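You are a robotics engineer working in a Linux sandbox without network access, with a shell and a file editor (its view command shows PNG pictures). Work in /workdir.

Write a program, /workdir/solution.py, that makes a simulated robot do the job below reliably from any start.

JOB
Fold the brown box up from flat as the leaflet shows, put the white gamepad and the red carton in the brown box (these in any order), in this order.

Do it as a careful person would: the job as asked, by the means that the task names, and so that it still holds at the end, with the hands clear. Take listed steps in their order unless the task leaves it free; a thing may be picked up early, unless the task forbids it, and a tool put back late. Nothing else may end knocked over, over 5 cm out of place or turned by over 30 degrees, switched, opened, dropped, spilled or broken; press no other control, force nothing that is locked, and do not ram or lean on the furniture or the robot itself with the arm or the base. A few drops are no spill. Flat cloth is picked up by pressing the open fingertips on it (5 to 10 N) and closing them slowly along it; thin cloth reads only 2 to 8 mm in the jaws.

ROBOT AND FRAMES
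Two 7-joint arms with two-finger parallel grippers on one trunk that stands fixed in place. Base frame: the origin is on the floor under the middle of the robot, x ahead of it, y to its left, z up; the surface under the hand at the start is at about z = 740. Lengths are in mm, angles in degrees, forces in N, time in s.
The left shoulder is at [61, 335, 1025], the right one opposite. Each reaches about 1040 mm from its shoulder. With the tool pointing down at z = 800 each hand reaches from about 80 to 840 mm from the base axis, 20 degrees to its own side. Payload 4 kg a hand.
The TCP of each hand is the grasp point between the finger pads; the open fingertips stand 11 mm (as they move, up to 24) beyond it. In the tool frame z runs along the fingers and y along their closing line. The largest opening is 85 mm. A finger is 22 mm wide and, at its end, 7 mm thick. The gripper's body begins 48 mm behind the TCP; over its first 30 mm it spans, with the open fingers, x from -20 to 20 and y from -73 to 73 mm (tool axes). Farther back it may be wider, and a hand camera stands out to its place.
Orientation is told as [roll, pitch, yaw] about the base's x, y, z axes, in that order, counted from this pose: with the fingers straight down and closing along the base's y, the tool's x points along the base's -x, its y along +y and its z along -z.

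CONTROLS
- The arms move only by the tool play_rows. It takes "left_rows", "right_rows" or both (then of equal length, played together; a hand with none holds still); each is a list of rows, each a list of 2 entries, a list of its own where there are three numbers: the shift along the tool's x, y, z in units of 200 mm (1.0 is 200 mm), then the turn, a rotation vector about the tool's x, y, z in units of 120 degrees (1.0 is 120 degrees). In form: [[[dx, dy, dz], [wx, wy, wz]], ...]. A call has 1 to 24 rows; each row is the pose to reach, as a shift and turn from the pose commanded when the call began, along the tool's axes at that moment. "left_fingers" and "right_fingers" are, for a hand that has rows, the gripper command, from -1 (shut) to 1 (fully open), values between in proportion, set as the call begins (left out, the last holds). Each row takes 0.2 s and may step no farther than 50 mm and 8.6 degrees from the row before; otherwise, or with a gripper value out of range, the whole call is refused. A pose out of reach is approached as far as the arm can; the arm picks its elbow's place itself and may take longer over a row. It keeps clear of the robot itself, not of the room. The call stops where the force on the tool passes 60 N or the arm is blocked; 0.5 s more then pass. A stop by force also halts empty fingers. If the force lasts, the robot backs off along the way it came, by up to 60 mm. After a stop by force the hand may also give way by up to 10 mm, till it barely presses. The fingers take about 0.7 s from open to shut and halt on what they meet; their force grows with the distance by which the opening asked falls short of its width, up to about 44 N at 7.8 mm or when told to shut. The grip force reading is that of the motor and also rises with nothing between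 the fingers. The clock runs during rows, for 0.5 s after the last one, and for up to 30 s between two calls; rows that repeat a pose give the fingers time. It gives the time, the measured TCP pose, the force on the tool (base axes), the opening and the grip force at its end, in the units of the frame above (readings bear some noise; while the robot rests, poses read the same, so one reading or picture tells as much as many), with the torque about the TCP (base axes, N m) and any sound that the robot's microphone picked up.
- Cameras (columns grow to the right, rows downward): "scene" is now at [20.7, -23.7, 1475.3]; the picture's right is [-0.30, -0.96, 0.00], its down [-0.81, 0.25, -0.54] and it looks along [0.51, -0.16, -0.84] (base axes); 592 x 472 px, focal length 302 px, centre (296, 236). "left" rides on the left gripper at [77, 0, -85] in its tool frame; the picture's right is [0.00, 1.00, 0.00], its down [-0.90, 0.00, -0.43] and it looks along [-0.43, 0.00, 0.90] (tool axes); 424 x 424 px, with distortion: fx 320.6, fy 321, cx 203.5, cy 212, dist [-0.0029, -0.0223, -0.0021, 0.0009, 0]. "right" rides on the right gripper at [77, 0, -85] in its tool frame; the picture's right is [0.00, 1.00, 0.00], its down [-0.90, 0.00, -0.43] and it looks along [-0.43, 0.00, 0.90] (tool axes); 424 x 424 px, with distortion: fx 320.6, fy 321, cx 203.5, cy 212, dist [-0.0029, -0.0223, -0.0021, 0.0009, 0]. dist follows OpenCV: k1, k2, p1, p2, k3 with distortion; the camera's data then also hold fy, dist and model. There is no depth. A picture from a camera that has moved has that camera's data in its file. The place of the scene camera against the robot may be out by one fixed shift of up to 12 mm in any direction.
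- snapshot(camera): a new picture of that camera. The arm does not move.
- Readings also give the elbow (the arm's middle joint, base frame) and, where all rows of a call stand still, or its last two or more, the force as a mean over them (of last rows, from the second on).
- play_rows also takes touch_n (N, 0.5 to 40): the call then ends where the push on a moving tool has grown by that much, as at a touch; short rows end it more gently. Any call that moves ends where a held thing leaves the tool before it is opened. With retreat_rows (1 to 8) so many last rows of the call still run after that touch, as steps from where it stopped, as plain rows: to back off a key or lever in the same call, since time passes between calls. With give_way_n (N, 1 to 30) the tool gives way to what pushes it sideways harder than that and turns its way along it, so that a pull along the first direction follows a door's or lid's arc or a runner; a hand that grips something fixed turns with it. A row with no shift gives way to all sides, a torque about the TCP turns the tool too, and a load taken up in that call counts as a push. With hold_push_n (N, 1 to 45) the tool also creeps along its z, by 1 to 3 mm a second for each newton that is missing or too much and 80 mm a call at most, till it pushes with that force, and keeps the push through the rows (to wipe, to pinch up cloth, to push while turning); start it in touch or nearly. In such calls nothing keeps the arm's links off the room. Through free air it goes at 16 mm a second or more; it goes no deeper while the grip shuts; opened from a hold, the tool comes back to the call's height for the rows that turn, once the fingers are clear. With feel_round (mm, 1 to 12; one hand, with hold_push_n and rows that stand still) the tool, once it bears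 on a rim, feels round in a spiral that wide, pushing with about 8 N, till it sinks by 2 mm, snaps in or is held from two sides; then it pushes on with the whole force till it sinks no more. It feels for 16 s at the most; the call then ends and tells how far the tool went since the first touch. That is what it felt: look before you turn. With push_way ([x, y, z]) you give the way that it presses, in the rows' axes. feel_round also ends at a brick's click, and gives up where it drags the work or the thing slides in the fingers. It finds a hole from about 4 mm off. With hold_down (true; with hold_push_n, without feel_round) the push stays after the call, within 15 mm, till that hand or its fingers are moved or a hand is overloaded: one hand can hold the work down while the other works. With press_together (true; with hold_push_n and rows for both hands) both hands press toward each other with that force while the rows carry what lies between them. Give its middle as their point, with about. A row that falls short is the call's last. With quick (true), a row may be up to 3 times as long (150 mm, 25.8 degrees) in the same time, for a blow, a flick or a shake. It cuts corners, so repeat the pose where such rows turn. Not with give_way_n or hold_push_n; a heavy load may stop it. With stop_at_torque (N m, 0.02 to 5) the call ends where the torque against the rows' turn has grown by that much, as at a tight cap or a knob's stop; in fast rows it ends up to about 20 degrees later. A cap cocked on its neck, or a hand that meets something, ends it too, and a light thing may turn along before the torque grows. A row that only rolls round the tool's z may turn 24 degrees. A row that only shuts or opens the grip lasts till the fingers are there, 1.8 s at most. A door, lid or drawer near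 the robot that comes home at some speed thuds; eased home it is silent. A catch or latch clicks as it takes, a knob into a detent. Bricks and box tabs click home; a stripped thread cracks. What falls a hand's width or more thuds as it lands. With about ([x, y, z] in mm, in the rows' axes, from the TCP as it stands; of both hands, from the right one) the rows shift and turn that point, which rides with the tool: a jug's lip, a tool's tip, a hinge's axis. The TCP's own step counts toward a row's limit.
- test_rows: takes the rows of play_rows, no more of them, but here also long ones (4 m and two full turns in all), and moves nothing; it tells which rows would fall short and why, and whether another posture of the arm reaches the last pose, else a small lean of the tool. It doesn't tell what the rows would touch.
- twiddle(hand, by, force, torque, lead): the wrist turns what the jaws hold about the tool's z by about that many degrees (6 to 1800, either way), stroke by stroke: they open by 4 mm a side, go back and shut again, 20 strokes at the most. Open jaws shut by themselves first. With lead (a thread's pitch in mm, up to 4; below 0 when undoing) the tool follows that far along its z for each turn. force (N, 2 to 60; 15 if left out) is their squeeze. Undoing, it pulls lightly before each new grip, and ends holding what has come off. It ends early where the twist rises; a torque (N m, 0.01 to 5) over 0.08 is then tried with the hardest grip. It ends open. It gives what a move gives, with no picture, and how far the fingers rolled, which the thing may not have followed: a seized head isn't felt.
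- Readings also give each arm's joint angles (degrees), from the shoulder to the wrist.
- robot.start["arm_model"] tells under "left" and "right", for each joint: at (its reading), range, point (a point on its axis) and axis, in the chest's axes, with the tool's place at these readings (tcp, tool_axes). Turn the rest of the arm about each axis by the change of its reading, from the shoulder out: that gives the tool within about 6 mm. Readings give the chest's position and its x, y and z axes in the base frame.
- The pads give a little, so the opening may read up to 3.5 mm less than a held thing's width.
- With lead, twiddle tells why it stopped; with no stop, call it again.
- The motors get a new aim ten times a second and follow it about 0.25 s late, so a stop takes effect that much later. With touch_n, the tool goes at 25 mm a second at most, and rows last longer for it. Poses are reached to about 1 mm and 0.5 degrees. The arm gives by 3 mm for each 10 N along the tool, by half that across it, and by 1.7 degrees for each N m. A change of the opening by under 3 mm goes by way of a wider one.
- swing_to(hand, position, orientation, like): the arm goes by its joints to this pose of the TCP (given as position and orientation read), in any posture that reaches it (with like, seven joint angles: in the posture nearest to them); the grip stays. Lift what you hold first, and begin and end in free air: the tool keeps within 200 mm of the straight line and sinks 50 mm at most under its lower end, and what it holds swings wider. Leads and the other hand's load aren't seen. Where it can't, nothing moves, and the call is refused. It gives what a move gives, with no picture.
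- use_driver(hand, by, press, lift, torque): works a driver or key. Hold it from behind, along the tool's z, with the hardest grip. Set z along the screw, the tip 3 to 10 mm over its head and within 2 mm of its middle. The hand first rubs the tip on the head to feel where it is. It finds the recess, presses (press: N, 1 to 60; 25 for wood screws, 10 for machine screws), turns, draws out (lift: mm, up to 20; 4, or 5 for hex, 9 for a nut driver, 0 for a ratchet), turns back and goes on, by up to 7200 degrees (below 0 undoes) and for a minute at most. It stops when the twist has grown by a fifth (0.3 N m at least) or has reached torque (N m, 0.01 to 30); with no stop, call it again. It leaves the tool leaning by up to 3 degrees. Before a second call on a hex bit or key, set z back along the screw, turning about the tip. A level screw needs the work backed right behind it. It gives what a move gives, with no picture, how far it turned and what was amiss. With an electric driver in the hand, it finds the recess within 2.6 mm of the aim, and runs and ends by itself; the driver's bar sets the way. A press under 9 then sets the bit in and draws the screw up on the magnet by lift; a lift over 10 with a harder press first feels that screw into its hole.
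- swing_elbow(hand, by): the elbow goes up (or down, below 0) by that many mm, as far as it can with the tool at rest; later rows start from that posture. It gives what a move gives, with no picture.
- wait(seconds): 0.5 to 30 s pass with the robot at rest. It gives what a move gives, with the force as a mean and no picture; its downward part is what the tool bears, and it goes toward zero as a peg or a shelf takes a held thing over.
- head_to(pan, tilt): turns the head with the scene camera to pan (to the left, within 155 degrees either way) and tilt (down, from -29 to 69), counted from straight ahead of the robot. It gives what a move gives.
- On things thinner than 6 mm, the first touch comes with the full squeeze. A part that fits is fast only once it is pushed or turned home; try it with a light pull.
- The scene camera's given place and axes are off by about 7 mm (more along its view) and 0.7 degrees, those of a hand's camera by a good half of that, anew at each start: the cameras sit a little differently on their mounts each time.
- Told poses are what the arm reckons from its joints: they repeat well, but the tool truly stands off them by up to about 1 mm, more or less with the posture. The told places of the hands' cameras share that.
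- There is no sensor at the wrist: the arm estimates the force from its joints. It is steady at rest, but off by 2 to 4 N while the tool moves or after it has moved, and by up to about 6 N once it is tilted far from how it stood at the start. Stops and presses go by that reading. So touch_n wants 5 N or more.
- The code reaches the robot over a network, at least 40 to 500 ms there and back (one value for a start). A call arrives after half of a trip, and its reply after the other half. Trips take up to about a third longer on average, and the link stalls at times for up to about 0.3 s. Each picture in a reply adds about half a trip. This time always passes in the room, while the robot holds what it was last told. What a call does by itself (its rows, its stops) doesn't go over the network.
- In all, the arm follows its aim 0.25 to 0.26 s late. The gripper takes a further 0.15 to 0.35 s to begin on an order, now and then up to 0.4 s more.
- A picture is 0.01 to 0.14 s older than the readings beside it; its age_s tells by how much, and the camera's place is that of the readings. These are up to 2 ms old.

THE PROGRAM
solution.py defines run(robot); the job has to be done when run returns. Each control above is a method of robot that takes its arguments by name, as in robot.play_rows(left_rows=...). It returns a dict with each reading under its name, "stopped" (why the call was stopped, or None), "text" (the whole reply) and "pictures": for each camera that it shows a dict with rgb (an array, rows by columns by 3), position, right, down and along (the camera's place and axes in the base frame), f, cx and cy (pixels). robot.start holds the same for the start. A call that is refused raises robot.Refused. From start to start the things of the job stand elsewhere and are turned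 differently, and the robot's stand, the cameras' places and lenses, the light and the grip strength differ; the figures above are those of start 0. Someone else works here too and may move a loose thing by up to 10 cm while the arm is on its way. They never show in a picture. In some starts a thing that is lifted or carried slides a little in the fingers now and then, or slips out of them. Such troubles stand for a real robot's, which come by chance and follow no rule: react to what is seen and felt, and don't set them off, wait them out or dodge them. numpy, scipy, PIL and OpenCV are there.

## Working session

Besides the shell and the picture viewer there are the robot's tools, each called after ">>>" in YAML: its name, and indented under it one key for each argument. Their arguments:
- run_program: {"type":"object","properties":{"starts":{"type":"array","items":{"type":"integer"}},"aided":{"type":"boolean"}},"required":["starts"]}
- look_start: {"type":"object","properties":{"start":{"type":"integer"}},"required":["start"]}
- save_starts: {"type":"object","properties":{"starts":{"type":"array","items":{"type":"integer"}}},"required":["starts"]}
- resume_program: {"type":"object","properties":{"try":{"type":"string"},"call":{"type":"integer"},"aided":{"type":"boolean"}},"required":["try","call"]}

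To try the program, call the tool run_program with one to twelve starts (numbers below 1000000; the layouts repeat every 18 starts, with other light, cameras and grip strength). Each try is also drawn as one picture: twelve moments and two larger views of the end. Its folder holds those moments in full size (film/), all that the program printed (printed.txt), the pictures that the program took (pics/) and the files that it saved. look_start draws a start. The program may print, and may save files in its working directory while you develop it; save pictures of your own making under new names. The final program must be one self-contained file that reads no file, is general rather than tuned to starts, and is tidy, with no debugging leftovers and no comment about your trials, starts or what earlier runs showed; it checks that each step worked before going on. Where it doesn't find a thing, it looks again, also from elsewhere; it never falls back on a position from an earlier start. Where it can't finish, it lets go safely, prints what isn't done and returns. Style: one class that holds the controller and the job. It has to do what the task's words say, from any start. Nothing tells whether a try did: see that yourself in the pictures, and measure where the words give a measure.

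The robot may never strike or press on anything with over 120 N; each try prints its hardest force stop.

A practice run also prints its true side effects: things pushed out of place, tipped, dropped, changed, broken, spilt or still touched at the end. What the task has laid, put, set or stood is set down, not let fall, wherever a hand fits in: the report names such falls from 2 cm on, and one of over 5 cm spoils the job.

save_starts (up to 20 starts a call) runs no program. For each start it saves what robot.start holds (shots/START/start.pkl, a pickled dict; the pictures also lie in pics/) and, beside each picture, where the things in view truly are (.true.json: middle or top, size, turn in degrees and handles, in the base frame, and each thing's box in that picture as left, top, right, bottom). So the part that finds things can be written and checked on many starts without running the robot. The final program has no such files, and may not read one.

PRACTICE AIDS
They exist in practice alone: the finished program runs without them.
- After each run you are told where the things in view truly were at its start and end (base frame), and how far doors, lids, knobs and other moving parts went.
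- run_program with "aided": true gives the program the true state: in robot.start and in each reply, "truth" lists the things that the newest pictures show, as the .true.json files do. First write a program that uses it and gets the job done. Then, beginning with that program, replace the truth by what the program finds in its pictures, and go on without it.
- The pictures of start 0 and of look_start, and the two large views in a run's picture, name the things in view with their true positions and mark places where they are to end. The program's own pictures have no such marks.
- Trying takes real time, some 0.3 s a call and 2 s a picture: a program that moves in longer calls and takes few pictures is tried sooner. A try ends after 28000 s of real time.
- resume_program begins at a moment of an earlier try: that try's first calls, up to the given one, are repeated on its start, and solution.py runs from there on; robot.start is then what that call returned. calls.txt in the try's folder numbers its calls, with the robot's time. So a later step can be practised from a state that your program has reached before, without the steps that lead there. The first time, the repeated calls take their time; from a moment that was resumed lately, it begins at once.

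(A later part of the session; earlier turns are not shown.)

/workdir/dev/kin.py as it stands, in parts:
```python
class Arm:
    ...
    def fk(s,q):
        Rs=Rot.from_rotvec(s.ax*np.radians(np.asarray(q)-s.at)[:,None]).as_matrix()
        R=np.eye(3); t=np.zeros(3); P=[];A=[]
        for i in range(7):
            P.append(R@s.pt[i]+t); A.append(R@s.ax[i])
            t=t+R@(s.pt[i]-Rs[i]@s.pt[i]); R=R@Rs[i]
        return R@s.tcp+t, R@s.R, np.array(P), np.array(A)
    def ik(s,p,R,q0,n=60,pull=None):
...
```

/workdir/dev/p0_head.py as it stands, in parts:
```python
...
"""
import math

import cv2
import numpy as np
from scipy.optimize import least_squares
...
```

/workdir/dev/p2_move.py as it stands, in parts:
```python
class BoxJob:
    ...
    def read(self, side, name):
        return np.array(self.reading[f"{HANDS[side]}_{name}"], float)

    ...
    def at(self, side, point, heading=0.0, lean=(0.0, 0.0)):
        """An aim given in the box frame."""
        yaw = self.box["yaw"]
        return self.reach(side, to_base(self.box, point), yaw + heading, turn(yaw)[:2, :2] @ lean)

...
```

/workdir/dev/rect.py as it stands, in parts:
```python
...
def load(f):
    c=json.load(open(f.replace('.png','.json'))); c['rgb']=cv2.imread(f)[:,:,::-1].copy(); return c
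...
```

```bash
cd /workdir; cat dev/p4_fold.py
```

```text
    # ------------------------------------------------------- holding the box down

    def press(self, side, x, y, brace):
        """Presses shut fingers on the base, braced (N, along x) against a push to come.

        The hand leans away from the other one; on the middle line it also turns its narrow side to it."""
        above = self.at(side, (x, y, 13), side * 90 * (x == 0), (0, side * sin(22 if x else 13)))
        close_by = self.holder == side and abs(above[3] - self.aim[side][3]) < 20
        if self.holder == side:
            self.let_go()
        else:
            self.withdraw()
        self.holder = side
        if not self.travel(side, above, 0, clear=13 if close_by else 120):
            return False
        wanted = turn(self.box["yaw"]) @ [-brace, 0, 42]
        aims = [above - 9 * UP, above - 11 * UP, above - 26 * UP]
        for _ in range(3):
            if self.play(side, aims + aims[-1:], step=6):
                return False
            missing = wanted - self.read(side, "contact_force")
            here = self.measured(side)
            give = self.aim[side][:3] - here[:3] - missing / 1.7
            aims = [np.r_[here[:3] + give * min(1, 28 / np.linalg.norm(give)), above[3:]]]
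            if np.linalg.norm(aims[0] - self.aim[side]) < 3:
                break
        force = float(np.clip(self.read(side, "contact_force")[2], 15, 44))
        down = (-tool_pose(above)[1][2]).tolist()
        stopped = self.play(side, [self.aim[side]] * 2, hold_push_n=force, hold_down=True, push_way=down)
        return not stopped and abs(self.tips(side)[2] - CARD) < 6

    def let_go(self):
        """Takes the holding hand's push away without dragging the box."""
        side, self.holder, self.stance = self.holder, None, None
        eased = np.r_[self.measured(side)[:3], self.aim[side][3:]]
        self.play(side, [eased, eased + 12 * UP], step=10)
        self.settle(side, eased + 12 * UP)

    def withdraw(self):
        """Takes the holding hand, if there is one, up and out of the box."""
        side = self.holder
        if side:
            self.let_go()
            self.travel(side, self.lookout(side))

    def hold(self, side, x, y, brace=0.0):
        """Holds the box down at a place, and checks with the other hand's camera that it is there."""
        for _ in range(5):
            if self.stance == (side, x, y, brace):
                if np.abs(self.tips(side)[:2] - [x, y]).max() < 8:
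                    return
                self.withdraw()
            if self.press(side, x, y, brace):
                self.stance = (side, x, y, brace)
            else:
                self.withdraw()
            self.survey(-side)
        raise RuntimeError("the box can't be held down")

    # ----------------------------------------------------------------- folding

    def meet_edge(self, side, sx, edge, y, heading):
        """Feels for the top of flat card, then sets shut fingers against its cut edge at x = sx * edge.

        Returns the tips' distance from the middle line and their height."""
        def at(x, z):
            return self.at(side, (sx * x, y, z), heading)

        if not self.travel(side, at(edge - 2, 12), 0) or not self.play(side, [at(edge - 2, -6)], step=3, touch_n=5):
            return None
        height = min(self.tips(side)[2], CARD + 3) - 1.8
        outside = edge + PAD_X + 7
        self.play(side, [at(edge - 2, height + 6), at(outside, height + 6)] + [at(outside, height)] * 2, step=10)
        self.play(side, [at(edge + PAD_X - 6, height)], step=2, touch_n=5)
        return np.clip(abs(self.tips(side)[0]), edge + PAD_X - 3, edge + PAD_X + 4), height

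    def bend_wall(self, sx, side, y):
        """Lifts a long wall by its edge, then holds it far over, so that it springs back upright."""
        heading = self.inward(side, sx, [(sx * 150, y, 0), (sx * 20, y, 0)])

        def at(x, z, aside=0):
            return self.at(side, (sx * x, y + side * aside, z), heading)

        if self.box["wall", sx] < 50:
            met = self.meet_edge(side, sx, HALF_X + WALL, y, heading)
            if met is None:
                return
            radius = WALL - 9
            arc = [at(met[0] - WALL + radius * cos(a), met[1] + radius * sin(a)) for a in (0, 0, 8, 18, 28, 38, 50)]
            if self.play(side, arc + [at(146, 45), at(146, 20), at(146, 6)]):
                return
        elif not self.travel(side, at(146, 6), 0):
            return
        sweep = [at(HALF_X + PAD_X + 57 * cos(a), 57 * sin(a) - 10) for a in (16, 28, 42, 56, 70)]
        sweep += [at(HALF_X + PAD_X + 48 * cos(a) + HINGE_Z * sin(a), HINGE_Z + 48 * sin(a) - HINGE_Z * cos(a), 17)
                  for a in (85, 100, 115, 130, 145, 157)]
        if not self.play(side, sweep, step=15):
            self.wait(10)
            self.play(side, sweep[:2:-1], step=20)

    def fold_wall(self, sx, attempt):
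        def drawback(site):
            side, y = site
            stretch = np.linalg.norm(to_base(self.box, (sx * 140, y, 0))[:2] - self.shoulder[side][:2])
            return 3 * self.clutter(side, sx * 146, y) + abs(stretch - 450) / 400 + abs(abs(y) - 50) / 200

        side, y = sorted(((side, side * y) for side in SIDES for y in (25, 50, 75)), key=drawback)[attempt // 3]
        self.hold(-side, -sx * 35, y - side * 70, sx * 5)
        self.bend_wall(sx, side, y)
        self.box.update({("wall", sx): 88, ("ear", sx, LEFT): -15, ("ear", sx, RIGHT): -15})
        self.survey(side, {("wall", sx): (0, 30, 55, 65, 75, 82, 88, 96), ("ear", sx, side): (0, -15)})
        return self.box["wall", sx] > 76

    def fold_ear(self, sx, sy, attempt):
        """Swings an ear round, nearly on to its wall, so that it springs back across the end."""
        self.hold(-sy, 0, -sy * 40)
        points = [(sx * (HALF_X - 48 * sin(a)), sy * (EAR_Y + 48 * cos(a)), 26) for a in range(-62, 150, 15)]
        heading = self.inward(sy, sx, points)
        arc = [self.at(sy, point, heading) for point in points]
        if self.travel(sy, arc[0], 0) and not self.play(sy, arc):
            self.wait(3 + 2 * attempt)
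            self.play(sy, arc[:-8:-1])
        self.box["ear", sx, sy] = 92
        self.survey(sy, {("ear", sx, sy): (-15, 92), ("wall", sx): (70, 79, 88)})
        self.box["ear", sx, sy] = ear_angle(self.views[sy], self.box, sx, sy)
        return self.box["ear", sx, sy] > 70

    def square_wall(self, sx, side, attempt):
        """Nudges a long wall in until its ears stand on the base; else they are too high for the ends."""
        self.hold(-side, 0, -side * 40)
        deepest = -4 - attempt
        points = [(sx * (HALF_X + HINGE_Z + PAD_X + out), side * 45, 42) for out in (28, deepest, deepest, deepest, 12)]
        heading = self.inward(side, sx, points)
        path = [self.at(side, point, heading) for point in points]
        if self.travel(side, path[0], 0):
            self.play(side, path, step=8)
        self.box["wall", sx] = 88
        self.survey(side, {("wall", sx): (70, 79, 88)})
        return self.box["wall", sx] > 85 - attempt

    def raise_end(self, sy, attempt):
        """Bends an end up by its side edge, so that it stays high enough to be pushed from behind."""
        if self.box["rise", sy] > 22:
            return True
        start = end_point(0, 0, 22)[0]
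        sx = sorted((-1, 1), key=lambda sx: self.clutter(sy, sx * 84, sy * start))[attempt // 3]
        self.hold(-sy, 0, sy * 35, sx * 7)
        heading = self.inward(sy, sx, [(sx * 75, sy * start, 0), (sx * 75, sy * HALF_Y, 0)])
        met = self.meet_edge(sy, sx, 61.5, sy * start, heading)

        def at(rise, out, under):
            u, z = end_point(rise, 0, 22 - 4 * min(1, rise / 30), under)
            return self.at(sy, (sx * (met[0] + out), sy * u, max(z - HINGE_Z, 0) + met[1]), heading)

        if met is not None:
            first = [at(a, -6 - a / 15, 0) for a in (0, 0, 4, 10, 18, 27, 36, 36)]
            lower_hold = [at(36, 10, 0), at(6, 10, 9), at(6, 10, 9)]
            second = [at(a, -6 - a / 30, 9) for a in (6, 6, 15, 27, 40, 53, 66, 78, 86, 86, 86, 86, 70, 55)]
            self.play(sy, first + lower_hold + second + [at(55, 12, 9)])
        self.survey(sy, {("rise", sy): range(0, 60, 7)})
        return self.box["rise", sy] > 22

    def straddle(self, sy, u, z, width=0.0):
        """The aim that puts the tip of the inner finger's pad u from the box's middle, at height z."""
        return self.at(sy, (0, sy * (u + width / 2), z - shortfall(width)))

    def stand_end(self, sy):
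        """Pushes a raised end upright and its inner wall level, ending with a finger on either side."""
        rises = np.linspace(min(self.box["rise", sy], 50) - 6, 90, 7)
        if self.box["roll", sy] > 60:       # bent already: the outer finger pushes, the inner one passes over
            push = [self.at(sy, (0, sy * (HALF_Y + 66 * cos(a) - 43), 50 * sin(a) - 2), lean=(0, sy * 0.26))
                    for a in rises]
            return self.travel(sy, push[0], 85) and not self.play(sy, push, step=10)
        edge = [end_point(a, 0, INNER) for a in rises]
        push = [self.straddle(sy, u + PAD_Y + 1, max(z - 22, 7)) for u, z in [np.add(edge[0], (6, 0))] + edge]
        over = [self.straddle(sy, *end_point(90, roll, 41, off), 50) for roll, off in [(45, 6)] * 3 + [(70, 4), (90, 1.3)]]
        return self.travel(sy, push[0], 0) and not self.play(sy, push, step=15) and not self.play(sy, over, 50, step=8)

    def roll_end(self, sy):
        """Rolls the inner wall down over the ears, and pinches both walls together until the tabs drop in."""
        def pinch(u, z, width, squeeze=0.0):
            for _ in range(2):      # card that slides in the fingers ends a call early
                if not self.play(sy, [self.straddle(sy, u, z, width)] * 3, width - squeeze, step=6):
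                    break
            return self.read(sy, "grip_width")

        for roll in (105, 120):
            pinch(*end_point(90, roll, 42, HINGE_Z), 50)
        for roll, lift in ((140, 0), (155, 0), (155, 5)):
            u, z = end_point(90, roll, 42, HINGE_Z)
            pinch(u, z + lift, HALF_Y + 3 - u)
        for _ in range(4):
            width = pinch(HALF_Y - 7, z + 6, 9, squeeze=5)
            if width < 10.5:
                break
            pinch(HALF_Y - width - 2, z + 6, width + 7)
        pinch(HALF_Y - 10, z - 3, 15)
        pinch(HALF_Y - 22, z, 40)

    def lock_end(self, sy, attempt):
        """Rolls an end in, and presses on its top until the tabs click home."""
        if self.box["rise", sy] < 80:
            self.insist(self.raise_end, sy)
            for sx in SIDES:
                if attempt or self.box["wall", sx] < 84:
                    self.insist(self.square_wall, sx, sy)
            self.hold(-sy, 0, -sy * 40)
            self.clicks = 0
            if self.stand_end(sy):
                self.roll_end(sy)
            self.box.update({("rise", sy): 90, ("roll", sy): 180})
            self.survey(sy, {("rise", sy): range(34, 91, 7), ("roll", sy): (0, 50, 105, 180)})
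            if self.box["rise", sy] < 80:
                return False
        above = self.at(sy, (0, sy * (HALF_Y - 7), OUTER + 12))
        if self.travel(sy, above, 0):
            self.play(sy, [above - (20 + 2 * attempt) * UP] * 8 + [above], step=5)
        self.survey(sy, {("rise", sy): range(34, 91, 7)})
        return self.box["rise", sy] > 80 and (self.clicks > 0 or attempt > 0)

    @staticmethod
    def insist(step, *part):
        """Repeats a step until it is seen to have worked."""
        if not any(step(*part, attempt) for attempt in range(5)):
            raise RuntimeError(f"the step '{step.__name__.replace('_', ' ')}' keeps failing")

    def fold_box(self):
        """Long walls up, ears in, ends up and over, as on the leaflet."""
        self.find_blank()
        for sx in (-1, 1):
            self.insist(self.fold_wall, sx)
        for sy in (-self.holder, self.holder):
            for sx in SIDES:
                self.insist(self.fold_ear, sx, sy)
        for sx in SIDES:
            self.insist(self.square_wall, sx, sy)
        for sy in (sy, -sy):
            self.insist(self.lock_end, sy)
        self.withdraw()
        self.park(LEFT)
        self.folded = True
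```

```bash
cd /workdir; cat dev/p5_items.py dev/run_final.py dev/run_fold.py dev/aid.py dev/mk.sh dev/sum.sh dev/lk.py
```

```text
    # ----------------------------------------------------------------- packing

    def look_inside(self, side):
        """Measures the finished box, and notes the things that lie in it."""
        self.survey(side)
        things = {name: spot(self.views[side], name, self.box, 110) for name in SIZES}
        self.packed = {name: thing for name, thing in things.items() if thing
                       and (abs(to_thing(self.box, to_base(thing, (0, 0, 0)))[:2]) < (HALF_X - 10, ROOM_Y - 10)).all()}

    def grip_for(self, thing):
        """The aim and the opening that grip a thing the way it is to lie in the box."""
        length, breadth, height = thing["size"]
        width, heading = (length, thing["yaw"] + 90) if length < 70 else (breadth, thing["yaw"])
        tips = to_base(thing, (0, 0, max(height - 17, 5) - shortfall(width)))
        return self.reach(RIGHT, tips, 35 + wrap(heading - 35, 180)), width

    def lower(self, aim):
        """Lowers the right hand to an aim or to a touch; returns how far above the aim it ends."""
        for _ in range(3):
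            before = self.measured(RIGHT)[2]
            self.play(RIGHT, [aim], step=5, touch_n=6)
            after = self.measured(RIGHT)[2]
            if after - aim[2] < 9 or before - after < 4:
                break
        return after - aim[2]

    def pick(self, name):
        """Finds a thing outside the box, grips it and lifts it."""
        sightings = (spot(picture, name, {"x": 520, "y": -200}, 360) for picture in self.glances(-20))
        thing = next(filter(None, sightings), None)
        if thing is None:
            raise RuntimeError(f"the {name} was not found")
        for _ in range(2):
            self.travel(RIGHT, self.grip_for(thing)[0] + 140 * UP, 85)
            if self.read(RIGHT, "elbow")[1] < self.shoulder[RIGHT][1] - 45:
                self.reading = self.robot.swing_elbow(hand="right", by=40)
            last, thing = thing, spot(self.look("right"), name, thing, 120)
            if thing is None:
                return False
            if moved(thing, last) < 40:
                break
        grip, width = self.grip_for(thing)
        self.travel(RIGHT, grip + 70 * UP, width + 24)
        if self.lower(grip) > 6:
            return False
        last, thing = thing, spot(self.look("right"), name, thing, 40)
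        if thing is not None and moved(thing, last) > 12:
            return False
        self.play(RIGHT, [grip], width - 12)
        if abs(self.read(RIGHT, "grip_width") - width) > 5:
            self.play(RIGHT, [grip], width + 24)
            return False
        self.carried = grip
        return True

    def carry(self, aim):
        """Takes the thing in the right hand high over an aim; tells whether it is still held there."""
        width = self.read(RIGHT, "grip_width")
        up, over = self.aim[RIGHT].copy(), aim + 90 * UP
        up[2] = over[2]
        for _ in range(3):
            stopped = self.play(RIGHT, [up, up, over, over], step=25)
            if self.read(RIGHT, "grip_width") < width - 7:
                self.carried = None
                return False
            if not stopped:
                break
            up = np.r_[self.aim[RIGHT][:2], over[2], self.aim[RIGHT][3:]]
        self.settle(RIGHT, over)
        return True

    def release(self):
        """Lets go of a thing that has been set down, opening no wider than the box allows."""
        self.play(RIGHT, [self.aim[RIGHT]], self.read(RIGHT, "grip_width") + 7)
        self.play(RIGHT, [self.aim[RIGHT] + 70 * UP], step=15)
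        self.carried = None

    def put_back(self):
        """Sets the thing in the right hand, if there is one, down where it was picked up."""
        grip = self.carried
        if grip is not None and self.carry(grip):
            self.lower(grip - 6 * UP)
            self.release()

    def berth(self, name):
        """The aim that sets the carried thing on the box's middle line, with the most room about it."""
        half = (SIZES[name][0] if name == GAMEPAD else SIZES[name][1]) / 2
        y = ROOM_Y - 14 - half
        for other in self.packed.values():
            taken = [to_thing(self.box, corner)[1] for corner in block_panels(other)[0]]
            low, high = max((-ROOM_Y, min(taken)), (max(taken), ROOM_Y), key=lambda gap: gap[1] - gap[0])
            y = np.clip((low + high) / 2, half + 4 - ROOM_Y, ROOM_Y - 4 - half)
        grip = self.carried
        way = 1 if grip[3] > self.box["yaw"] else -1
        pitch = grip[4:] @ [cos(grip[3]), sin(grip[3])]
        return self.at(RIGHT, (0, y, grip[2] - TABLE + CARD), way * 90, (0, way * pitch))

    def put_in(self, name, attempt):
        if name not in self.packed and self.pick(name):
            for allowed in (22, 22, 42):
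                berth = self.berth(name)
                if not self.carry(berth):
                    break
                if self.lower(berth - 4 * UP) < allowed:
                    self.release()
                    break
                if not self.carry(self.carried):
                    break
                self.look_inside(LEFT)
                self.park(LEFT)
            self.put_back()
        self.look_inside(RIGHT)
        return name in self.packed

    def pack(self):
        self.look_inside(RIGHT)
        for name in 2 * list(SIZES):
            if name not in self.packed:
                self.insist(self.put_in, name)

    # ----------------------------------------------------------------- the job

    def do(self):
        """Does the job, clears the hands and prints whatever is left undone."""
        for stage in (self.work, self.clear_hands):
            try:
                stage()
            except (RuntimeError, self.robot.Refused) as trouble:
                print("Stopped:", trouble)
        undone = ["the brown box is not folded up"] * (not self.folded)
        undone += [f"the {name} is not in the box" for name in SIZES if name not in self.packed]
        print("Not done: " + "; ".join(undone) if undone else "Done: the box is folded up and both things lie in it.")

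    def work(self):
        for side in SIDES:
            self.take_posture(side)
        self.fold_box()
        self.pack()

    def clear_hands(self):
        self.put_back()
        self.withdraw()
        for side in SIDES:
            self.park(side)


def run(robot):
    BoxJob(robot).do()
def run(robot):
    out=sys.stdout; sys.stdout=open('log.txt','w',buffering=1)
    e=Dev(robot)
    try: e.do()
    except Exception as x:
        traceback.print_exc(file=sys.stdout)
    sys.stdout=out; print(e.folded,list(e.packed))

import pickle, traceback, sys
np.set_printoptions(precision=1, suppress=True, linewidth=200)
class Dev(BoxJob):
    n=0
    def tr(self, r):
        T=self.__dict__.setdefault('T',{})
        for t in r.get('truth',[]): T[t['name']]=t
        b=T.get('brown box')
        if not b: return None,{}
        box=np.array([*b['centre'][:2],b['yaw']%180-90]); A={}
        for n,t in T.items():
            if 'now' in t and 'brown' in n:
                l=turn(-box[2])@(np.array(t['pivot'])-[box[0],box[1],0]); sx=int(np.sign(l[0])); sy=int(np.sign(l[1]))
                k=self.__dict__.setdefault('K',{}).setdefault(n,('wall',sx) if n.endswith(('front wall','back wall')) else ('ear',sx,sy) if 'ear' in n else ('end',sy) if 'outer' in n else ('top',sy) if 'top' in n else ('in',sy))
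                A[k]=t['now']
        return box,A
    def fmt(self,A):
        g=lambda *k: round(A.get(k,0))
        if not A: return ''
        e=lambda s: f"{g('rise',s)} {g('roll',s)}" if ('rise',s) in A else f"{g('end',s)} {g('top',s)} {g('in',s)}"
        return f"F{g('wall',1)} N{g('wall',-1)} L[{g('ear',1,1)} {g('ear',-1,1)}|{e(1)}] R[{g('ear',1,-1)} {g('ear',-1,-1)}|{e(-1)}]".replace('|0 0 0]',']').replace('|0 0]',']').replace(' L[0 0]','').replace(' R[0 0]','')
    def err(self,box):
        if box is None or 'x' not in self.box: return ''
        return np.r_[to_thing(self.box,[box[0],box[1],740])[:2],wrap(box[2]-self.box['yaw'],180)]
    def log(self,side,tag):
        r=self.reading; box,A=self.tr(r)
        ex=['!'+l[:110] for l in r['text'].split('\n') if not l.startswith(('left','right','chest','head','time_s','stops so','hardest')) and 'changed by as' not in l]
        m=self.measured(side); has='x' in self.box; B=turn(-self.box['yaw']) if has else np.eye(3)
        print(f"{r['time_s']:.0f} {tag} {HANDS[side][0]}",self.tips(side) if has else m[:3],f"e{np.linalg.norm((m-self.aim[side])[:3]):.1f} F{B@self.read(side,'contact_force')} w{self.read(side,'grip_width')} q7 {self.read(side,'joint angles')[6]:.0f} el{self.read(side,'elbow')[1]:.0f}",self.fmt(A),self.err(box),*ex)
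    def play(self,side,*a,**k):
        r=super().play(side,*a,**k); st=[f.name for f in traceback.extract_stack(limit=4)]; self.side=side
        self.log(side,st[2] if st[2] not in('travel','settle') else st[2]+':'+st[1]); return r
    def look(self,cam):
        r=self.robot.snapshot(camera=cam); picture=r['pictures'][cam]
        self.n+=1; self.last=box,A=self.tr(r)
        pickle.dump(dict(cam=cam,pic=picture,box=box,angles=A,T=self.T,prior=dict(self.box),mount=self.mounts[cam],t=self.reading['time_s'],by=[f.name for f in traceback.extract_stack(limit=5)]),open(f'look_{self.n:02d}.pkl','wb'))
        return remounted({**picture, **colour_maps(picture["rgb"])}, self.mounts[cam])
    def survey(self,side,choices=None):
        super().survey(side,choices); box,A=self.last
        print('  LOOK',self.n,HANDS[side][0],f"t{self.reading['time_s']:.0f} s{self.box['score']:.2f}",self.err(box),'est',self.fmt(self.box),'true' if A else '',self.fmt(A))
    def find_blank(self):
        super().find_blank(); print('  CALIB',self.err(self.last[0]),self.mounts['left'],self.mounts['right'])
    def grip_for(self,thing):
        n=GAMEPAD if thing['size'][0]>100 else CARTON; t=self.T.get(n)
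        print('  ITEM',self.n,n,np.array([thing[k] for k in('x','y','yaw')]),f"s{thing['score']:.2f}",t and (t['centre'],t['yaw'],t['tilt']))
        return super().grip_for(thing)
    def insist(self,step,*part):
        def logged(*a):
            ok=step(*a); print('STEP',step.__name__,a,ok,f"t{self.reading['time_s']:.0f}"); return ok
        logged.__name__=step.__name__
        super().insist(logged,*part)
#!/bin/bash
cd /workdir; cat dev/p?_*.py dev/aid.py - > solution.py; python3 -m py_compile solution.py
#!/bin/bash
cd /workdir; for d in runs/$1_start*; do echo "== $d"; grep "STEP.*False\|Stopped\|Error\|one:\|CALIB" $d/log.txt | cut -c1-130; grep '!' $d/log.txt | awk -F'!' '{split($1,a," "); printf "%s %s !%s | ", a[1],a[2],substr($2,1,60)}'; echo; done
import sys,pickle,numpy as np,cv2
def mont(ims,cols,out='/workdir/pics/m.png',scale=1):
    h=max(i.shape[0] for i in ims); w=max(i.shape[1] for i in ims); rows=-(-len(ims)//cols)
    M=np.zeros((rows*h,cols*w,3),np.uint8)
    for k,i in enumerate(ims):
        if i.ndim==2: i=np.dstack([i]*3)
        M[k//cols*h:k//cols*h+i.shape[0],k%cols*w:k%cols*w+i.shape[1]]=i
    if scale!=1: M=cv2.resize(M,None,fx=scale,fy=scale,interpolation=cv2.INTER_AREA)
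    cv2.imwrite(out,M[...,::-1])
def L(run,n): return pickle.load(open(f'/workdir/runs/{run}/look_{int(n):02d}.pkl','rb'))
if __name__=='__main__':
    ims=[]
    for a in sys.argv[3:]:
        r,ns=a.split(':')
        for n in ns.split(','):
            im=np.ascontiguousarray(L(r,n)['pic']['rgb']).copy(); cv2.putText(im,f'{r[-7:]} {n}',(3,14),0,.5,(255,255,0),1); ims.append(im)
    mont(ims,int(sys.argv[1]),scale=float(sys.argv[2]))
```

```bash
cd /workdir; for s in 22 23 31 34; do echo == $s; cat runs/029_start$s/printed.txt | tail -15 | cut -c1-250; awk '{for(i=1;i<=NF;i++) if($i ~ /^el-/){v=substr($i,3)+0; if(v<-400) print}}' runs/029_start$s/log.txt | cut -c1-200 | head -12; done
```

```text
== 22
True ['white gamepad']
686 travel:pick r [ -16.6 -467.9  150.3] e0.0 F[-0.9 -0.3 -1.2] w85.1 q7 67 el-420 F90 N91 L[89 89|51 52 65] R[90 90|90 85 94] [ -0.2 -37.8   0.2] !the right upper arm leant on something, up to 83 N !
690 lower r [ -12.  -464.8  116. ] e0.0 F[-1.1 -0.5 -2.8] w85.1 q7 81 el-419 F90 N91 L[89 89|51 52 65] R[90 90|90 85 94] [ -0.2 -37.8   0.2] !the right upper arm leant on something, up to 64 N !stoppe
694 lower r [  -8.4 -463.3   80.7] e0.0 F[-1.9 -0.6 -1.6] w85.1 q7 94 el-418 F90 N91 L[89 89|51 52 65] R[90 90|90 85 94] [ -0.2 -37.8   0.2] !the right upper arm leant on something, up to 71 N !stoppe
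698 lower r [  -8.5 -464.6   49.5] e0.0 F[-0.4 -0.5 -0.6] w85.1 q7 102 el-418 F90 N91 L[89 89|51 52 65] R[90 90|90 85 94] [ -0.2 -37.8   0.2] !the right upper arm leant on something, up to 68 N !stopp
811 travel:pick r [ -15.5 -466.   153.4] e0.0 F[-1.2 -0.6 -0.7] w85.1 q7 62 el-420 F90 N91 L[89 89|51 52 65] R[90 90|90 85 94] [ -0.3 -36.1  -0.1] !the right upper arm leant on something, up to 62 N !
814 lower r [ -11.5 -462.7  117.3] e0.0 F[-1.7 -0.7 -0.4] w85.1 q7 77 el-419 F90 N91 L[89 89|51 52 65] R[90 90|90 85 94] [ -0.3 -36.1  -0.1] !the right upper arm leant on something, up to 66 N !stoppe
818 lower r [  -9.6 -462.    83.3] e0.0 F[-1.  -1.7 -0.4] w85.1 q7 90 el-418 F90 N91 L[89 89|51 52 65] R[90 90|90 85 94] [ -0.3 -36.1  -0.1] !the right upper arm leant on something, up to 68 N !stoppe
822 lower r [ -10.1 -463.9   49.9] e0.0 F[-1.1 -0.2 -0.6] w85.1 q7 100 el-419 F90 N91 L[89 89|51 52 65] R[90 90|90 85 94] [ -0.3 -36.1  -0.1] !the right upper arm leant on something, up to 66 N !stopp
== 23
False []
40 press r [ 35.  -19.9   3. ] e17.8 F[ 3.1  0.6 41.4] w0.0 q7 35 el-401 F0 N0 [ 0.   0.5 -0.1]
98 travel:meet_edge r [126.5 -50.1  12.5] e0.7 F[0.2 0.1 0.4] w0.0 q7 118 el-404 F0 N88 L[0 -18] R[0 -18] [1.1 1.  0.2]
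100 meet_edge r [126.3 -49.6   3.1] e0.0 F[0.8 0.2 0.4] w0.0 q7 117 el-402 F0 N88 L[0 -18] R[0 -18] [1.1 1.  0.2]
102 meet_edge r [145.6 -50.8   1.2] e0.9 F[-0.4  0.7  0.6] w0.0 q7 119 el-407 F0 N88 L[0 -18] R[0 -18] [1.1 1.  0.2]
104 meet_edge r [142.9 -50.8   2. ] e0.0 F[2.3 1.5 0.4] w0.0 q7 119 el-406 F1 N88 L[0 -18] R[0 -18] [1.1 1.  0.2]
107 bend_wall r [145.7 -49.9   5.4] e0.7 F[ 0.3  1.2 -0.7] w0.0 q7 120 el-410 F14 N88 L[0 -18] R[0 -18] [1.1 1.  0.2]
124 bend_wall r [109.8 -49.5  36.7] e0.9 F[-1.6 -0.7  0. ] w0.0 q7 118 el-407 F90 N88 L[-25 -18] R[-25 -18] [1.4 0.1 0.2]
147 travel:fold_ear r [  92.9 -117.4  161.9] e0.0 F[-0.   2.4  0.2] w0.0 q7 111 el-430 F90 N88 L[-25 -18] R[-25 -18] [0.9 1.8 0.6] !the right upper arm leant on something, up to 69 N !stopped in row 1
158 travel:fold_ear r [  79.8 -119.3  166.6] e0.0 F[-0.3  3.7 -1.1] w0.0 q7 90 el-430 F90 N88 L[-25 -18] R[-25 -18] [0.7 1.6 0.6] !the right upper arm leant on something, up to 67 N !stopped in row 15
169 travel:fold_ear r [  80.6 -122.   168.5] e0.0 F[ 1.9  0.7 -1.7] w0.0 q7 92 el-423 F90 N88 L[-25 -18] R[-25 -18] [1.6 1.6 0.7] !the right upper arm leant on something, up to 64 N !stopped in row 15
179 travel:fold_ear r [  77.2 -116.1  170.6] e0.0 F[0.1 1.6 0.7] w0.0 q7 87 el-431 F90 N88 L[-25 -18] R[-25 -18] [0.8 1.3 0.7] !the right upper arm leant on something, up to 80 N !stopped in row 14 (r
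190 travel:fold_ear r [  82.5 -120.6  168.4] e0.0 F[-0.5  2.8 -0.4] w0.0 q7 94 el-431 F90 N88 L[-25 -18] R[-25 -18] [1.4 1.5 0.8] !the right upper arm leant on something, up to 70 N !stopped in row 15
== 31
True ['white gamepad']
468 travel:pick r [-251.5 -203.   142.3] e0.0 F[-1.   0.8  0.4] w85.3 q7 81 el-429 F90 N90 L[90 90|90 93 86] R[90 90|90 92 87] [2.4 1.4 0.7] !the right upper arm leant on something, up to 16 N !stoppe
470 lower r [-251.8 -209.8  126.6] e0.0 F[-1.   1.8  1. ] w85.3 q7 80 el-422 F90 N90 L[90 90|90 93 86] R[90 90|90 92 87] [2.4 1.4 0.7] !the right upper arm leant on something, up to 64 N !stopped in r
474 lower r [-249.3 -214.6   99.9] e0.0 F[-1.4  0.8  1.8] w85.3 q7 79 el-420 F90 N90 L[90 90|90 93 86] R[90 90|90 92 87] [2.4 1.4 0.7] !the right upper arm leant on something, up to 66 N !stopped in r
477 lower r [-247.3 -214.5   56.8] e0.0 F[-2.   1.6  1.6] w85.3 q7 78 el-421 F90 N90 L[90 90|90 93 86] R[90 90|90 92 87] [2.4 1.4 0.7] !the right upper arm leant on something, up to 63 N !stopped in r
491 travel:pick r [-249.6 -202.2  147.1] e0.0 F[-1.2  0.9  1.3] w85.3 q7 34 el-420 F90 N90 L[90 90|90 93 86] R[90 90|90 92 87] [2.5 1.3 0.7] !the right upper arm leant on something, up to 69 N !stoppe
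494 lower r [-250.1 -208.4  130.7] e0.0 F[-0.3  1.2  1.3] w85.3 q7 40 el-419 F90 N90 L[90 90|90 93 86] R[90 90|90 92 87] [2.5 1.3 0.7] !the right upper arm leant on something, up to 64 N !stopped in r
497 lower r [-249.5 -213.4  112.5] e0.0 F[-2.3  0.8  2.3] w85.3 q7 46 el-420 F90 N90 L[90 90|90 93 86] R[90 90|90 92 87] [2.5 1.3 0.7] !the right upper arm leant on something, up to 68 N !stopped in r
500 lower r [-247.2 -217.4   90.6] e0.0 F[-1.5  0.9  1. ] w85.3 q7 53 el-420 F90 N90 L[90 90|90 93 86] R[90 90|90 92 87] [2.5 1.3 0.7] !the right upper arm leant on something, up to 71 N !stopped in r
512 travel:pick r [-250.6 -203.6  148.6] e0.0 F[-1.7  0.8  1.2] w85.3 q7 23 el-422 F90 N90 L[90 90|90 93 86] R[90 90|90 92 87] [2.4 1.5 0.7] !the right upper arm leant on something, up to 83 N !stoppe
515 lower r [-251.2 -209.   134.9] e0.0 F[-1.6  1.8  0.7] w85.3 q7 29 el-419 F90 N90 L[90 90|90 93 86] R[90 90|90 92 87] [2.4 1.5 0.7] !the right upper arm leant on something, up to 62 N !stopped in r
518 lower r [-250.3 -214.5  118.8] e0.0 F[-1.2  1.4  1.2] w85.3 q7 36 el-420 F90 N90 L[90 90|90 93 86] R[90 90|90 92 87] [2.4 1.5 0.7] !the right upper arm leant on something, up to 65 N !stopped in r
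520 lower r [-249.3 -217.7  102.2] e0.0 F[-0.9  1.1  1.5] w85.3 q7 44 el-420 F90 N90 L[90 90|90 93 86] R[90 90|90 92 87] [2.4 1.5 0.7] !the right upper arm leant on something, up to 64 N !stopped in r
== 34
True []
626 travel:pick r [  66.4 -229.2  197.5] e0.0 F[-0.2 -0.9  0.8] w85.1 q7 -37 el-419 F91 N91 L[90 90|90 93 87] R[89 88|50 57 47] [-0.1 34.1 -0.4] !the right upper arm leant on something, up to 57 N !st
632 travel:pick r [  70.  -240.1   71.6] e0.8 F[0.9 0.2 0.9] w76.0 q7 -48 el-429 F91 N91 L[90 90|90 93 87] R[89 88|50 57 47] [-0.1 34.1 -0.4] !the right upper arm leant on something, up to 13 N
635 lower r [  76.3 -237.6   46.2] e0.0 F[-0.7 -0.   0.7] w76.0 q7 -52 el-418 F91 N91 L[90 90|90 93 87] R[89 88|50 57 47] [-0.1 34.1 -0.4] !the right upper arm leant on something, up to 59 N !stopped 
638 lower r [  80.8 -232.1   42.4] e0.0 F[-0.2 -0.6  1. ] w76.0 q7 -58 el-420 F91 N91 L[90 90|90 93 87] R[89 88|50 57 47] [-0.1 34.1 -0.4] !the right upper arm leant on something, up to 81 N !stopped 
649 travel:pick r [  24.  -119.9  180.3] e0.0 F[ 0.7 -0.1 -0.5] w85.1 q7 -80 el-424 F91 N91 L[90 90|90 93 87] R[89 88|50 57 47] [-0.7 34.7 -0.4] !the right upper arm leant on something, up to 46 N !st
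655 travel:pick r [  61.5 -217.7  147.4] e0.0 F[-0.   0.4 -0.1] w76.0 q7 -47 el-418 F91 N91 L[90 90|90 93 87] R[89 88|50 57 47] [-0.7 34.7 -0.4] !the right upper arm leant on something, up to 35 N !st
661 lower r [  73.8 -228.6   56.9] e0.0 F[-0.2  0.  -0.8] w76.0 q7 -55 el-419 F91 N91 L[90 90|90 93 87] R[89 88|50 57 47] [-0.7 34.7 -0.4] !the right upper arm leant on something, up to 66 N !stopped 
665 lower r [  77.5 -231.7   23.7] e0.0 F[ 0.1 -1.1  0.6] w76.0 q7 -58 el-419 F91 N91 L[90 90|90 93 87] R[89 88|50 57 47] [-0.7 34.7 -0.4] !the right upper arm leant on something, up to 67 N !stopped 
668 lower r [  78.8 -225.2   22.7] e0.0 F[ 0.3  0.1 -0.3] w76.0 q7 -62 el-420 F91 N91 L[90 90|90 93 87] R[89 88|50 57 47] [-0.7 34.7 -0.4] !the right upper arm leant on something, up to 71 N !stopped 
669 travel:survey r [  78.1 -223.5   41.3] e0.0 F[-0.4 -1.2 -0.5] w85.1 q7 -61 el-428 F91 N91 L[90 90|90 93 87] R[89 88|50 57 47] [-0.7 34.7 -0.4] !the right upper arm leant on something, up to 22 N !
672 travel:park r [  76.7 -220.7   67.2] e0.0 F[0.1 0.3 1.2] w85.1 q7 -58 el-429 F91 N91 L[90 90|90 93 87] R[89 88|50 57 47] [-0.7 34.7 -0.4] !the right upper arm leant on something, up to 34 N !stopp
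674 travel:survey r [  64.5 -245.9   75.2] e0.0 F[-0.2  0.2 -0.8] w85.1 q7 -59 el-420 F91 N91 L[90 90|90 93 87] R[89 88|50 57 47] [-14.6   0.6  -0.4] !the right upper arm leant on something, up to 66 
```

```bash
cd /workdir; ls runs/029_start34 | grep -v look_; head -5 runs/029_start34/calls.txt | cut -c1-400; cat dev/kin.py; cat dev/mock.py
```

```text
calls.txt
film
film.png
log.txt
pics
printed.txt
solution.py
1 8.5 s swing_to
2 16.6 s swing_to
3 18.2 s head_to
4 18.6 s snapshot
5 21.8 s play_rows
class Arm:
    def __init__(s,start,h):
        m=start['arm_model'][h]; s.h=h
        s.at=np.array(m['at']); s.range=np.array(m['range']); o=np.array(start['chest position'])
        s.pt=np.array(m['point'])+o; s.ax=np.array(m['axis']); s.ax/=np.linalg.norm(s.ax,axis=1)[:,None]
        s.tcp=np.array(m['tcp'])+o; s.R=Rot.from_matrix(np.array(m['tool_axes']).T).as_matrix()
    def fk(s,q):
        Rs=Rot.from_rotvec(s.ax*np.radians(np.asarray(q)-s.at)[:,None]).as_matrix()
        R=np.eye(3); t=np.zeros(3); P=[];A=[]
        for i in range(7):
            P.append(R@s.pt[i]+t); A.append(R@s.ax[i])
            t=t+R@(s.pt[i]-Rs[i]@s.pt[i]); R=R@Rs[i]
        return R@s.tcp+t, R@s.R, np.array(P), np.array(A)
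    def ik(s,p,R,q0,n=60,pull=None):
        q=np.array(q0,float)
        for it in range(n):
            p1,R1,P,A=s.fk(q)
            e=np.r_[(p-p1)/300,Rot.from_matrix(R@R1.T).as_rotvec()]
            J=np.vstack([np.cross(A,p1-P).T/300,A.T])
            Ji=J.T@np.linalg.inv(J@J.T+1e-4*np.eye(6))
            d=Ji@e
            if pull is not None and it<n-10:
                g=np.zeros(7); g[2]=math.radians(pull-q[2])*0.5
                d+=(np.eye(7)-Ji@J)@g
            elif np.abs(e).max()<1e-4: break
            d*=min(1,0.3/max(np.abs(d).max(),1e-9))
            q=np.clip(q+np.degrees(d),s.range[:,0],s.range[:,1])
        return q,np.linalg.norm(e)*300
import sys,pickle,json,glob,os,numpy as np,cv2,traceback
from scipy.spatial.transform import Rotation as Ro
sys.path.insert(0,'/workdir'); import solution as S
os.makedirs('/tmp/mock',exist_ok=True); os.chdir('/tmp/mock')
class Fake:
    class Refused(Exception): pass
    def __init__(s,n):
        s.start=pickle.load(open(f'/workdir/shots/{n}/start.pkl','rb')); s.t=0; s.calls=0
        T={}
        for f in glob.glob(f'/workdir/shots/{n}/pics/*.true.json'):
            d=json.load(open(f)); T.update({t['name']:t for t in (d if isinstance(d,list) else d['things'])})
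        s.pose={k:dict(x=T[k]['centre'][0],y=T[k]['centre'][1],yaw=T[k]['yaw'],size=S.SIZES.get(k)) for k in ('brown box',*S.SIZES)}
        s.pose['brown box']['yaw']=s.pose['brown box']['yaw']%180-90
        s.P={h:np.array(s.start[h+'_position']) for h in('left','right')}; s.R={h:np.diag([-1.,1,-1]) for h in s.P}; s.w={h:85. for h in s.P}; s.held=None
    def rep(s,stopped=None):
        s.calls+=1; s.t+=.9; r=dict(stopped=stopped,text='left click',time_s=s.t)
        for h in s.P:
            P=s.P[h].copy(); low=max(742.5-(P+24.2*s.R[h][:,2])[2],0)*(s.w[h]<5); P[2]+=low
            pin=s.__dict__.setdefault('pin',{})
            if low>8: P[:2]=pin.setdefault(h,P[:2].copy())
            else: pin.pop(h,0)
            r.update({h+'_position':P,h+'_orientation':Ro.from_matrix(s.R[h]@np.diag([-1.,1,-1])).as_euler('xyz',degrees=True),h+'_contact_force':(P-s.P[h])*1.7,h+'_grip_width':s.w[h],h+'_elbow':[0,0,0],h+'_joint angles':[0]*7})
        return r
    def play_rows(s,**k):
        h='left' if 'left_rows' in k else 'right'; P,R=s.P[h].copy(),s.R[h].copy(); q=3 if k.get('quick') else 1; assert len(k[h+'_rows'])<=24
        if h+'_fingers' in k:
            w=(k[h+'_fingers']+1)*42.5
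            if h=='right':
                s.held=None
                for n,ww in ((S.GAMEPAD,52),(S.CARTON,60)):
                    if np.hypot(s.pose[n]['x']-P[0],s.pose[n]['y']-P[1])<10 and P[2]<800 and w<ww: w=ww; s.held=n
            s.w[h]=w
        for d,w in k[h+'_rows']:
            p=P+R@np.array(d)*200; r=R@Ro.from_rotvec(np.array(w)*120,degrees=True).as_matrix()
            assert np.linalg.norm(p-s.P[h])<=50*q and np.degrees(Ro.from_matrix(s.R[h].T@r).magnitude())<=8.6*q,'step'
            if s.held and h=='right': s.pose[s.held].update(x=p[0],y=p[1],yaw=s.pose[s.held]['yaw']+Ro.from_matrix(r@s.R[h].T).as_rotvec(degrees=True)[2])
            s.P[h],s.R[h]=p,r; s.t+=.2
        return s.rep('touch' if k.get('touch_n')==5 else None)
    def swing_to(s,hand,position,orientation,like): s.P[hand]=np.array(position); s.R[hand]=np.diag([1.,-1,-1]); s.t+=6; return s.rep()
    def wait(s,seconds): s.t+=seconds; return s.rep()
    def head_to(s,**k): return s.rep()
    def snapshot(s,camera):
        p=dict(s.start['pictures'][camera])
        if camera!='scene':
            R=s.R[camera]; p.update(position=s.P[camera]+R@[77,0,-85],right=R@[0,1,0],down=R@[-.903,0,-.43],along=R@[-.43,0,.903])
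        else: p.update(position=np.array([20,0,1475.]),right=np.array([0,-1,0.]),down=np.array([-.819,0,-.574]),along=np.array([.574,0,-.819]))
        q=S.remounted(p,np.zeros(6)); im=np.full(p['rgb'].shape,180,np.uint8); q['lit']=im[...,0]
        b={**s.job.box,**s.pose['brown box']}
        st=[f.name for f in traceback.extract_stack()]
        if 'raise_end' in st and 'hold' not in st: b['rise',1 if camera=='left' else -1]=35
        im[S.silhouette(q,S.box_panels(b))>0]=(170,135,90)
        g=s.pose[S.GAMEPAD]; H=cv2.getPerspectiveTransform(np.float32([[0,0],[132,0],[132,60],[0,60]]),np.float32(S.project(q,S.to_base(g,[(-66,-30,22),(66,-30,22),(66,30,22),(-66,30,22)]))))
        if np.abs(S.project(q,S.to_base(g,(0,0,22)))-220).max()<300: cv2.warpPerspective(np.uint8(S.gamepad_face(1)*180),H,im.shape[1::-1],im,borderMode=cv2.BORDER_TRANSPARENT)
        im[S.silhouette(q,S.block_panels(s.pose[S.CARTON]))>0]=(180,50,50)
        p['rgb']=im; s.t+=.4; return {'pictures':{camera:p}}
ea=S.ear_angle; S.ear_angle=lambda *a:(ea(*a),92.)[1]
for n in map(int,sys.argv[1:]):
    r=Fake(n); j=getattr(S,'Dev',S.BoxJob)(r); r.job=j; out=sys.stdout; sys.stdout=open(f'log{n}.txt','w')
    try: j.do()
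    except Exception: traceback.print_exc()
    sys.stdout.close(); sys.stdout=out; print(n,j.folded,{k:S.to_thing(j.box,[v['x'],v['y'],740]).round()[:2].tolist() for k,v in j.packed.items()},round(r.t),r.calls,open(f'log{n}.txt').read().split('\n')[-2][:70])
```

```bash
cd /workdir; python3 -c "
import pickle,numpy as np
np.set_printoptions(precision=2,suppress=True,linewidth=200)
s=pickle.load(open('shots/5/start.pkl','rb'))
for h in ('left','right'):
    m=s['arm_model'][h]
    for k in m: print(h,k,np.array(m[k]).round(2).tolist())
"; awk '{for(i=1;i<=NF;i++) if($i=="q7") printf "%s %s %s %s %s| ",$1,$2,$3,$(i+1),$(i+2)}' runs/029_start23/log.txt | head -c 3000; echo; ls runs/029_start23/pics | head; cat runs/029_start23/pics/$(ls runs/029_start23/pics | grep json | sed -n 3p) | head -c 600
```

```text
left at [52.38, 24.19, 4.41, 68.88, -1.88, 86.91, 131.79]
left range [[-175.0, 175.0], [-126.0, 126.0], [-175.0, 175.0], [2.0, 145.0], [-175.0, 175.0], [-117.0, 117.0], [-175.0, 175.0]]
left point [[60.0, 330.0, -128.4], [64.3, 333.3, 0.0], [121.9, 268.9, 191.9], [169.8, 196.4, 383.6], [303.6, 36.8, 372.5], [373.9, -42.2, 366.9], [373.8, -42.7, 199.5]]
left axis [[0.0, 0.0, -1.0], [0.79, 0.61, 0.0], [0.25, -0.32, 0.91], [0.75, 0.66, 0.03], [0.66, -0.75, -0.05], [0.75, 0.67, -0.0], [0.0, -0.0, -1.0]]
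20 travel:find_blank l -93 el128| 24 travel:find_blank l -43 el195| 27 travel:find_blank r -97 el-328| 31 travel:find_blank r -56 el-369| 36 travel:press r 31 el-372| 38 press r 34 el-392| 39 press r 35 el-400| 40 press r 35 el-401| 45 travel:meet_edge l -36 el75| 47 meet_edge l -36 el70| 49 meet_edge l -37 el71| 51 meet_edge l -36 el70| 54 bend_wall l -38 el74| 57 bend_wall l -30 el82| 70 bend_wall l -36 el87| 73 travel:survey l -45 el206| 76 let_go r 30 el-371| 79 travel:withdraw r -56 el-357| 83 travel:press l -2 el142| 85 press l -0 el143| 87 press l 0 el146| 88 press l 1 el146| 91 travel:survey r -57 el-356| 98 travel:meet_edge r 118 el-404| 100 meet_edge r 117 el-402| 102 meet_edge r 119 el-407| 104 meet_edge r 119 el-406| 107 bend_wall r 120 el-410| 110 bend_wall r 109 el-390| 124 bend_wall r 118 el-407| 129 travel:survey r -45 el-318| 131 let_go l -2 el142| 135 travel:press l -88 el58| 137 press l -87 el56| 139 press l -86 el58| 140 press l -86 el59| 141 press l -86 el59| 147 travel:fold_ear r 111 el-430| 153 travel:survey r -34 el-280| 158 travel:fold_ear r 90 el-430| 164 travel:survey r -32 el-272| 169 travel:fold_ear r 92 el-423| 174 travel:survey r -32 el-274| 179 travel:fold_ear r 87 el-431| 184 travel:survey r -33 el-278| 190 travel:fold_ear r 94 el-431| 195 travel:survey r -31 el-271| 197 let_go l -90 el68| 198 settle:let_go l -89 el59| 202 travel:withdraw l -41 el195| 206 travel:park l 6 el286| 208 travel:park r -14 el-393| 
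000_left.json
000_left.png
000_right.json
000_right.png
000_scene.json
000_scene.png
006_scene.json
006_scene.png
008_left.json
008_left.png
{"position": [11.4, -38.4, 1472.7], "right": [-0.4946, -0.8691, 0.0], "down": [-0.7483, 0.4258, -0.5086], "along": [0.442, -0.2515, -0.861], "f": 248.4, "cx": 296.0, "cy": 236.0, "age_s": 0.056}Traceback (most recent call last):
  File "<string>", line 7, in <module>
    for k in m: print(h,k,np.array(m[k]).round(2).tolist())
                          ~~~~~~~~~~~~~~~~~~~~^^^
numpy._core._exceptions._UFuncOutputCastingError: Cannot cast ufunc 'multiply' output from dtype('float64') to dtype('bool') with casting rule 'same_kind'
```

```bash
cd /workdir; python3 -c "
import pickle,numpy as np
s=pickle.load(open('shots/5/start.pkl','rb'))
for h in ('left','right'):
    m=s['arm_model'][h]
    for k in m: print(h,k,str(m[k])[:400])
print([k for k in s['arm_model']])
" | tail -10
cp dev/mock.py dev/old/mock_v1.py
python3 - <<'E'
s=open('/workdir/dev/mock.py').read()
s=s.replace("class Fake:","import math\nRot=Ro\nexec(open('/workdir/dev/kin.py').read())\nclass Fake:")
s=s.replace("s.w={h:85. for h in s.P}; s.held=None","s.w={h:85. for h in s.P}; s.held=None; s.arm={h:Arm(s.start,h) for h in s.P}; s.q={h:s.arm[h].at.copy() for h in s.P}; s.worst=0")
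s=s.replace("h+'_elbow':[0,0,0],h+'_joint angles':[0]*7","h+'_elbow':s.arm[h].fk(s.q[h])[2][3],h+'_joint angles':s.q[h].copy()")
s=s.replace("            s.P[h],s.R[h]=p,r; s.t+=.2","            s.P[h],s.R[h]=p,r; s.t+=.2; s.q[h],e=s.arm[h].ik(p,r,s.q[h])\n            if e>3: print('SHORT',h,round(e),s.q[h])\n            s.worst=min(s.worst,s.arm[h].fk(s.q[h])[2][3][1])")
s=s.replace("s.R[hand]=np.diag([1.,-1,-1]); s.t+=6;","s.R[hand]=Ro.from_euler('xyz',orientation,degrees=True).as_matrix()@np.diag([-1.,1,-1]); s.q[hand],e=s.arm[hand].ik(s.P[hand],s.R[hand],like); s.t+=6;")
s=s.replace("round(r.t),r.calls,","round(r.t),r.calls,round(r.worst),")
open('/workdir/dev/mock.py','w').write(s)
E
time python3 dev/mock.py 5; awk '{for(i=1;i<=NF;i++) if($i=="q7") printf "%s %s %s %s %s| ",$1,$2,$3,$(i+1),$(i+2)}' /tmp/mock/log5.txt | head -c 1800
```

```text
left tcp [373.8, -43.0, 57.4]
left tool_axes [[-1.0, 0.0008, -0.0001], [0.0008, 1.0, -0.0019], [0.0001, -0.0019, -1.0]]
right at [-99.57, -29.48, -59.63, 107.77, -25.14, 88.44, -135.77]
right range [[-175.0, 175.0], [-126.0, 126.0], [-175.0, 175.0], [2.0, 145.0], [-175.0, 175.0], [-117.0, 117.0], [-175.0, 175.0]]
right point [[60.0, -330.0, -128.4], [54.7, -329.1, 0.0], [65.6, -226.0, 183.1], [86.8, -119.7, 363.6], [239.9, -261.0, 354.9], [315.8, -334.8, 351.8], [315.8, -334.5, 184.4]]
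right axis [[0.0, 0.0, 1.0], [0.9861, -0.1663, 0.0], [-0.0819, -0.4852, -0.8705], [0.6234, 0.6566, -0.4246], [-0.7155, 0.698, 0.0288], [0.6983, 0.7158, 0.0], [0.0012, -0.0012, 1.0]]
right slides [False, False, False, False, False, False, False]
right tcp [315.6, -334.3, 42.3]
right tool_axes [[-1.0, 0.0012, 0.0012], [0.0012, 1.0, 0.0012], [-0.0012, 0.0012, -1.0]]
['left', 'right']
5 True {'white gamepad': [-0.0, 23.0], 'red carton': [-0.0, -69.0]} 481 170 -448 Done: the box is folded up and both things lie in it.
18 travel:find_blank l -104 el183| 22 travel:find_blank l -55 el228| 25 travel:find_blank r -99 el-329| 29 travel:find_blank r -59 el-370| 32 travel:press r 45 el-326| 34 press r 55 el-346| 36 press r 61 el-359| 37 press r 61 el-359| 41 travel:meet_edge l -56 el106| 43 meet_edge l -56 el96| 45 meet_edge l -58 el94| 47 meet_edge l -57 el95| 50 bend_wall l -59 el96| 53 bend_wall l -47 el114| 67 bend_wall l -54 el114| 70 travel:survey l -57 el229| 71 settle:travel l -55 el230| 73 let_go r 44 el-327| 77 travel:withdraw r -63 el-380| 80 travel:press l -24 el180| 82 press l -23 el171| 84 press l -23 el169| 85 press l -23 el169| 87 travel:survey r -63 el-380| 93 travel:meet_edge r 153 el-281| 95 meet_edge r 153 el-279| 97 meet_edge r 154 el-283| 99 meet_edge r 153 el-280| 102 bend_wall r 154 el-285| 105 bend_wall r 149 el-273| 119 bend_wall r 152 el-282| 124 travel:survey r -65 el-383| 125 settle:travel r -66 el-393| 128 let_go l -24 el180| 131 travel:press l -102 el103| 134 press l -101 el96| 135 press l -101 el93| 137 press l -101 el93| 142 travel:fold_ear r 175 el-284| 146 fold_ear r 162 el-242| 152 fold_ear r 170 el-282| 157 travel:survey r -63 el-382| 160 travel:fold_ear r -20 el-232| 164 fold_ear r -20 el-223| 171 fold_ear r -9 el-271| 173 travel:survey r -64 el-385|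 176 let_go l -102 el103| 180 travel:withdraw l -53 el224| 184 travel:press r -62 el-273| 186 press r -54 el-293| 187 press r -51 el-305| 189 press r -51 el-305| 191 travel:survey l -53 el224| 196 travel:fold_ear l 133 el198| 200 fold_ear l 122 el165| 206 fold_ear l 123 el217| 211 travel:survey l -52 el225| 214 travel:fold_ear l -41 el145| 218 fold_ear l -41 el106| 224 fold_ear l -35 el142| 227 travel:survey l -53 el224| 233 travel:square_wall l 131 el136| 236 square_wall l 128 el142| 241 travel:survey l -52 
real	0m6.623s
user	0m6.922s
sys	0m0.077s
```

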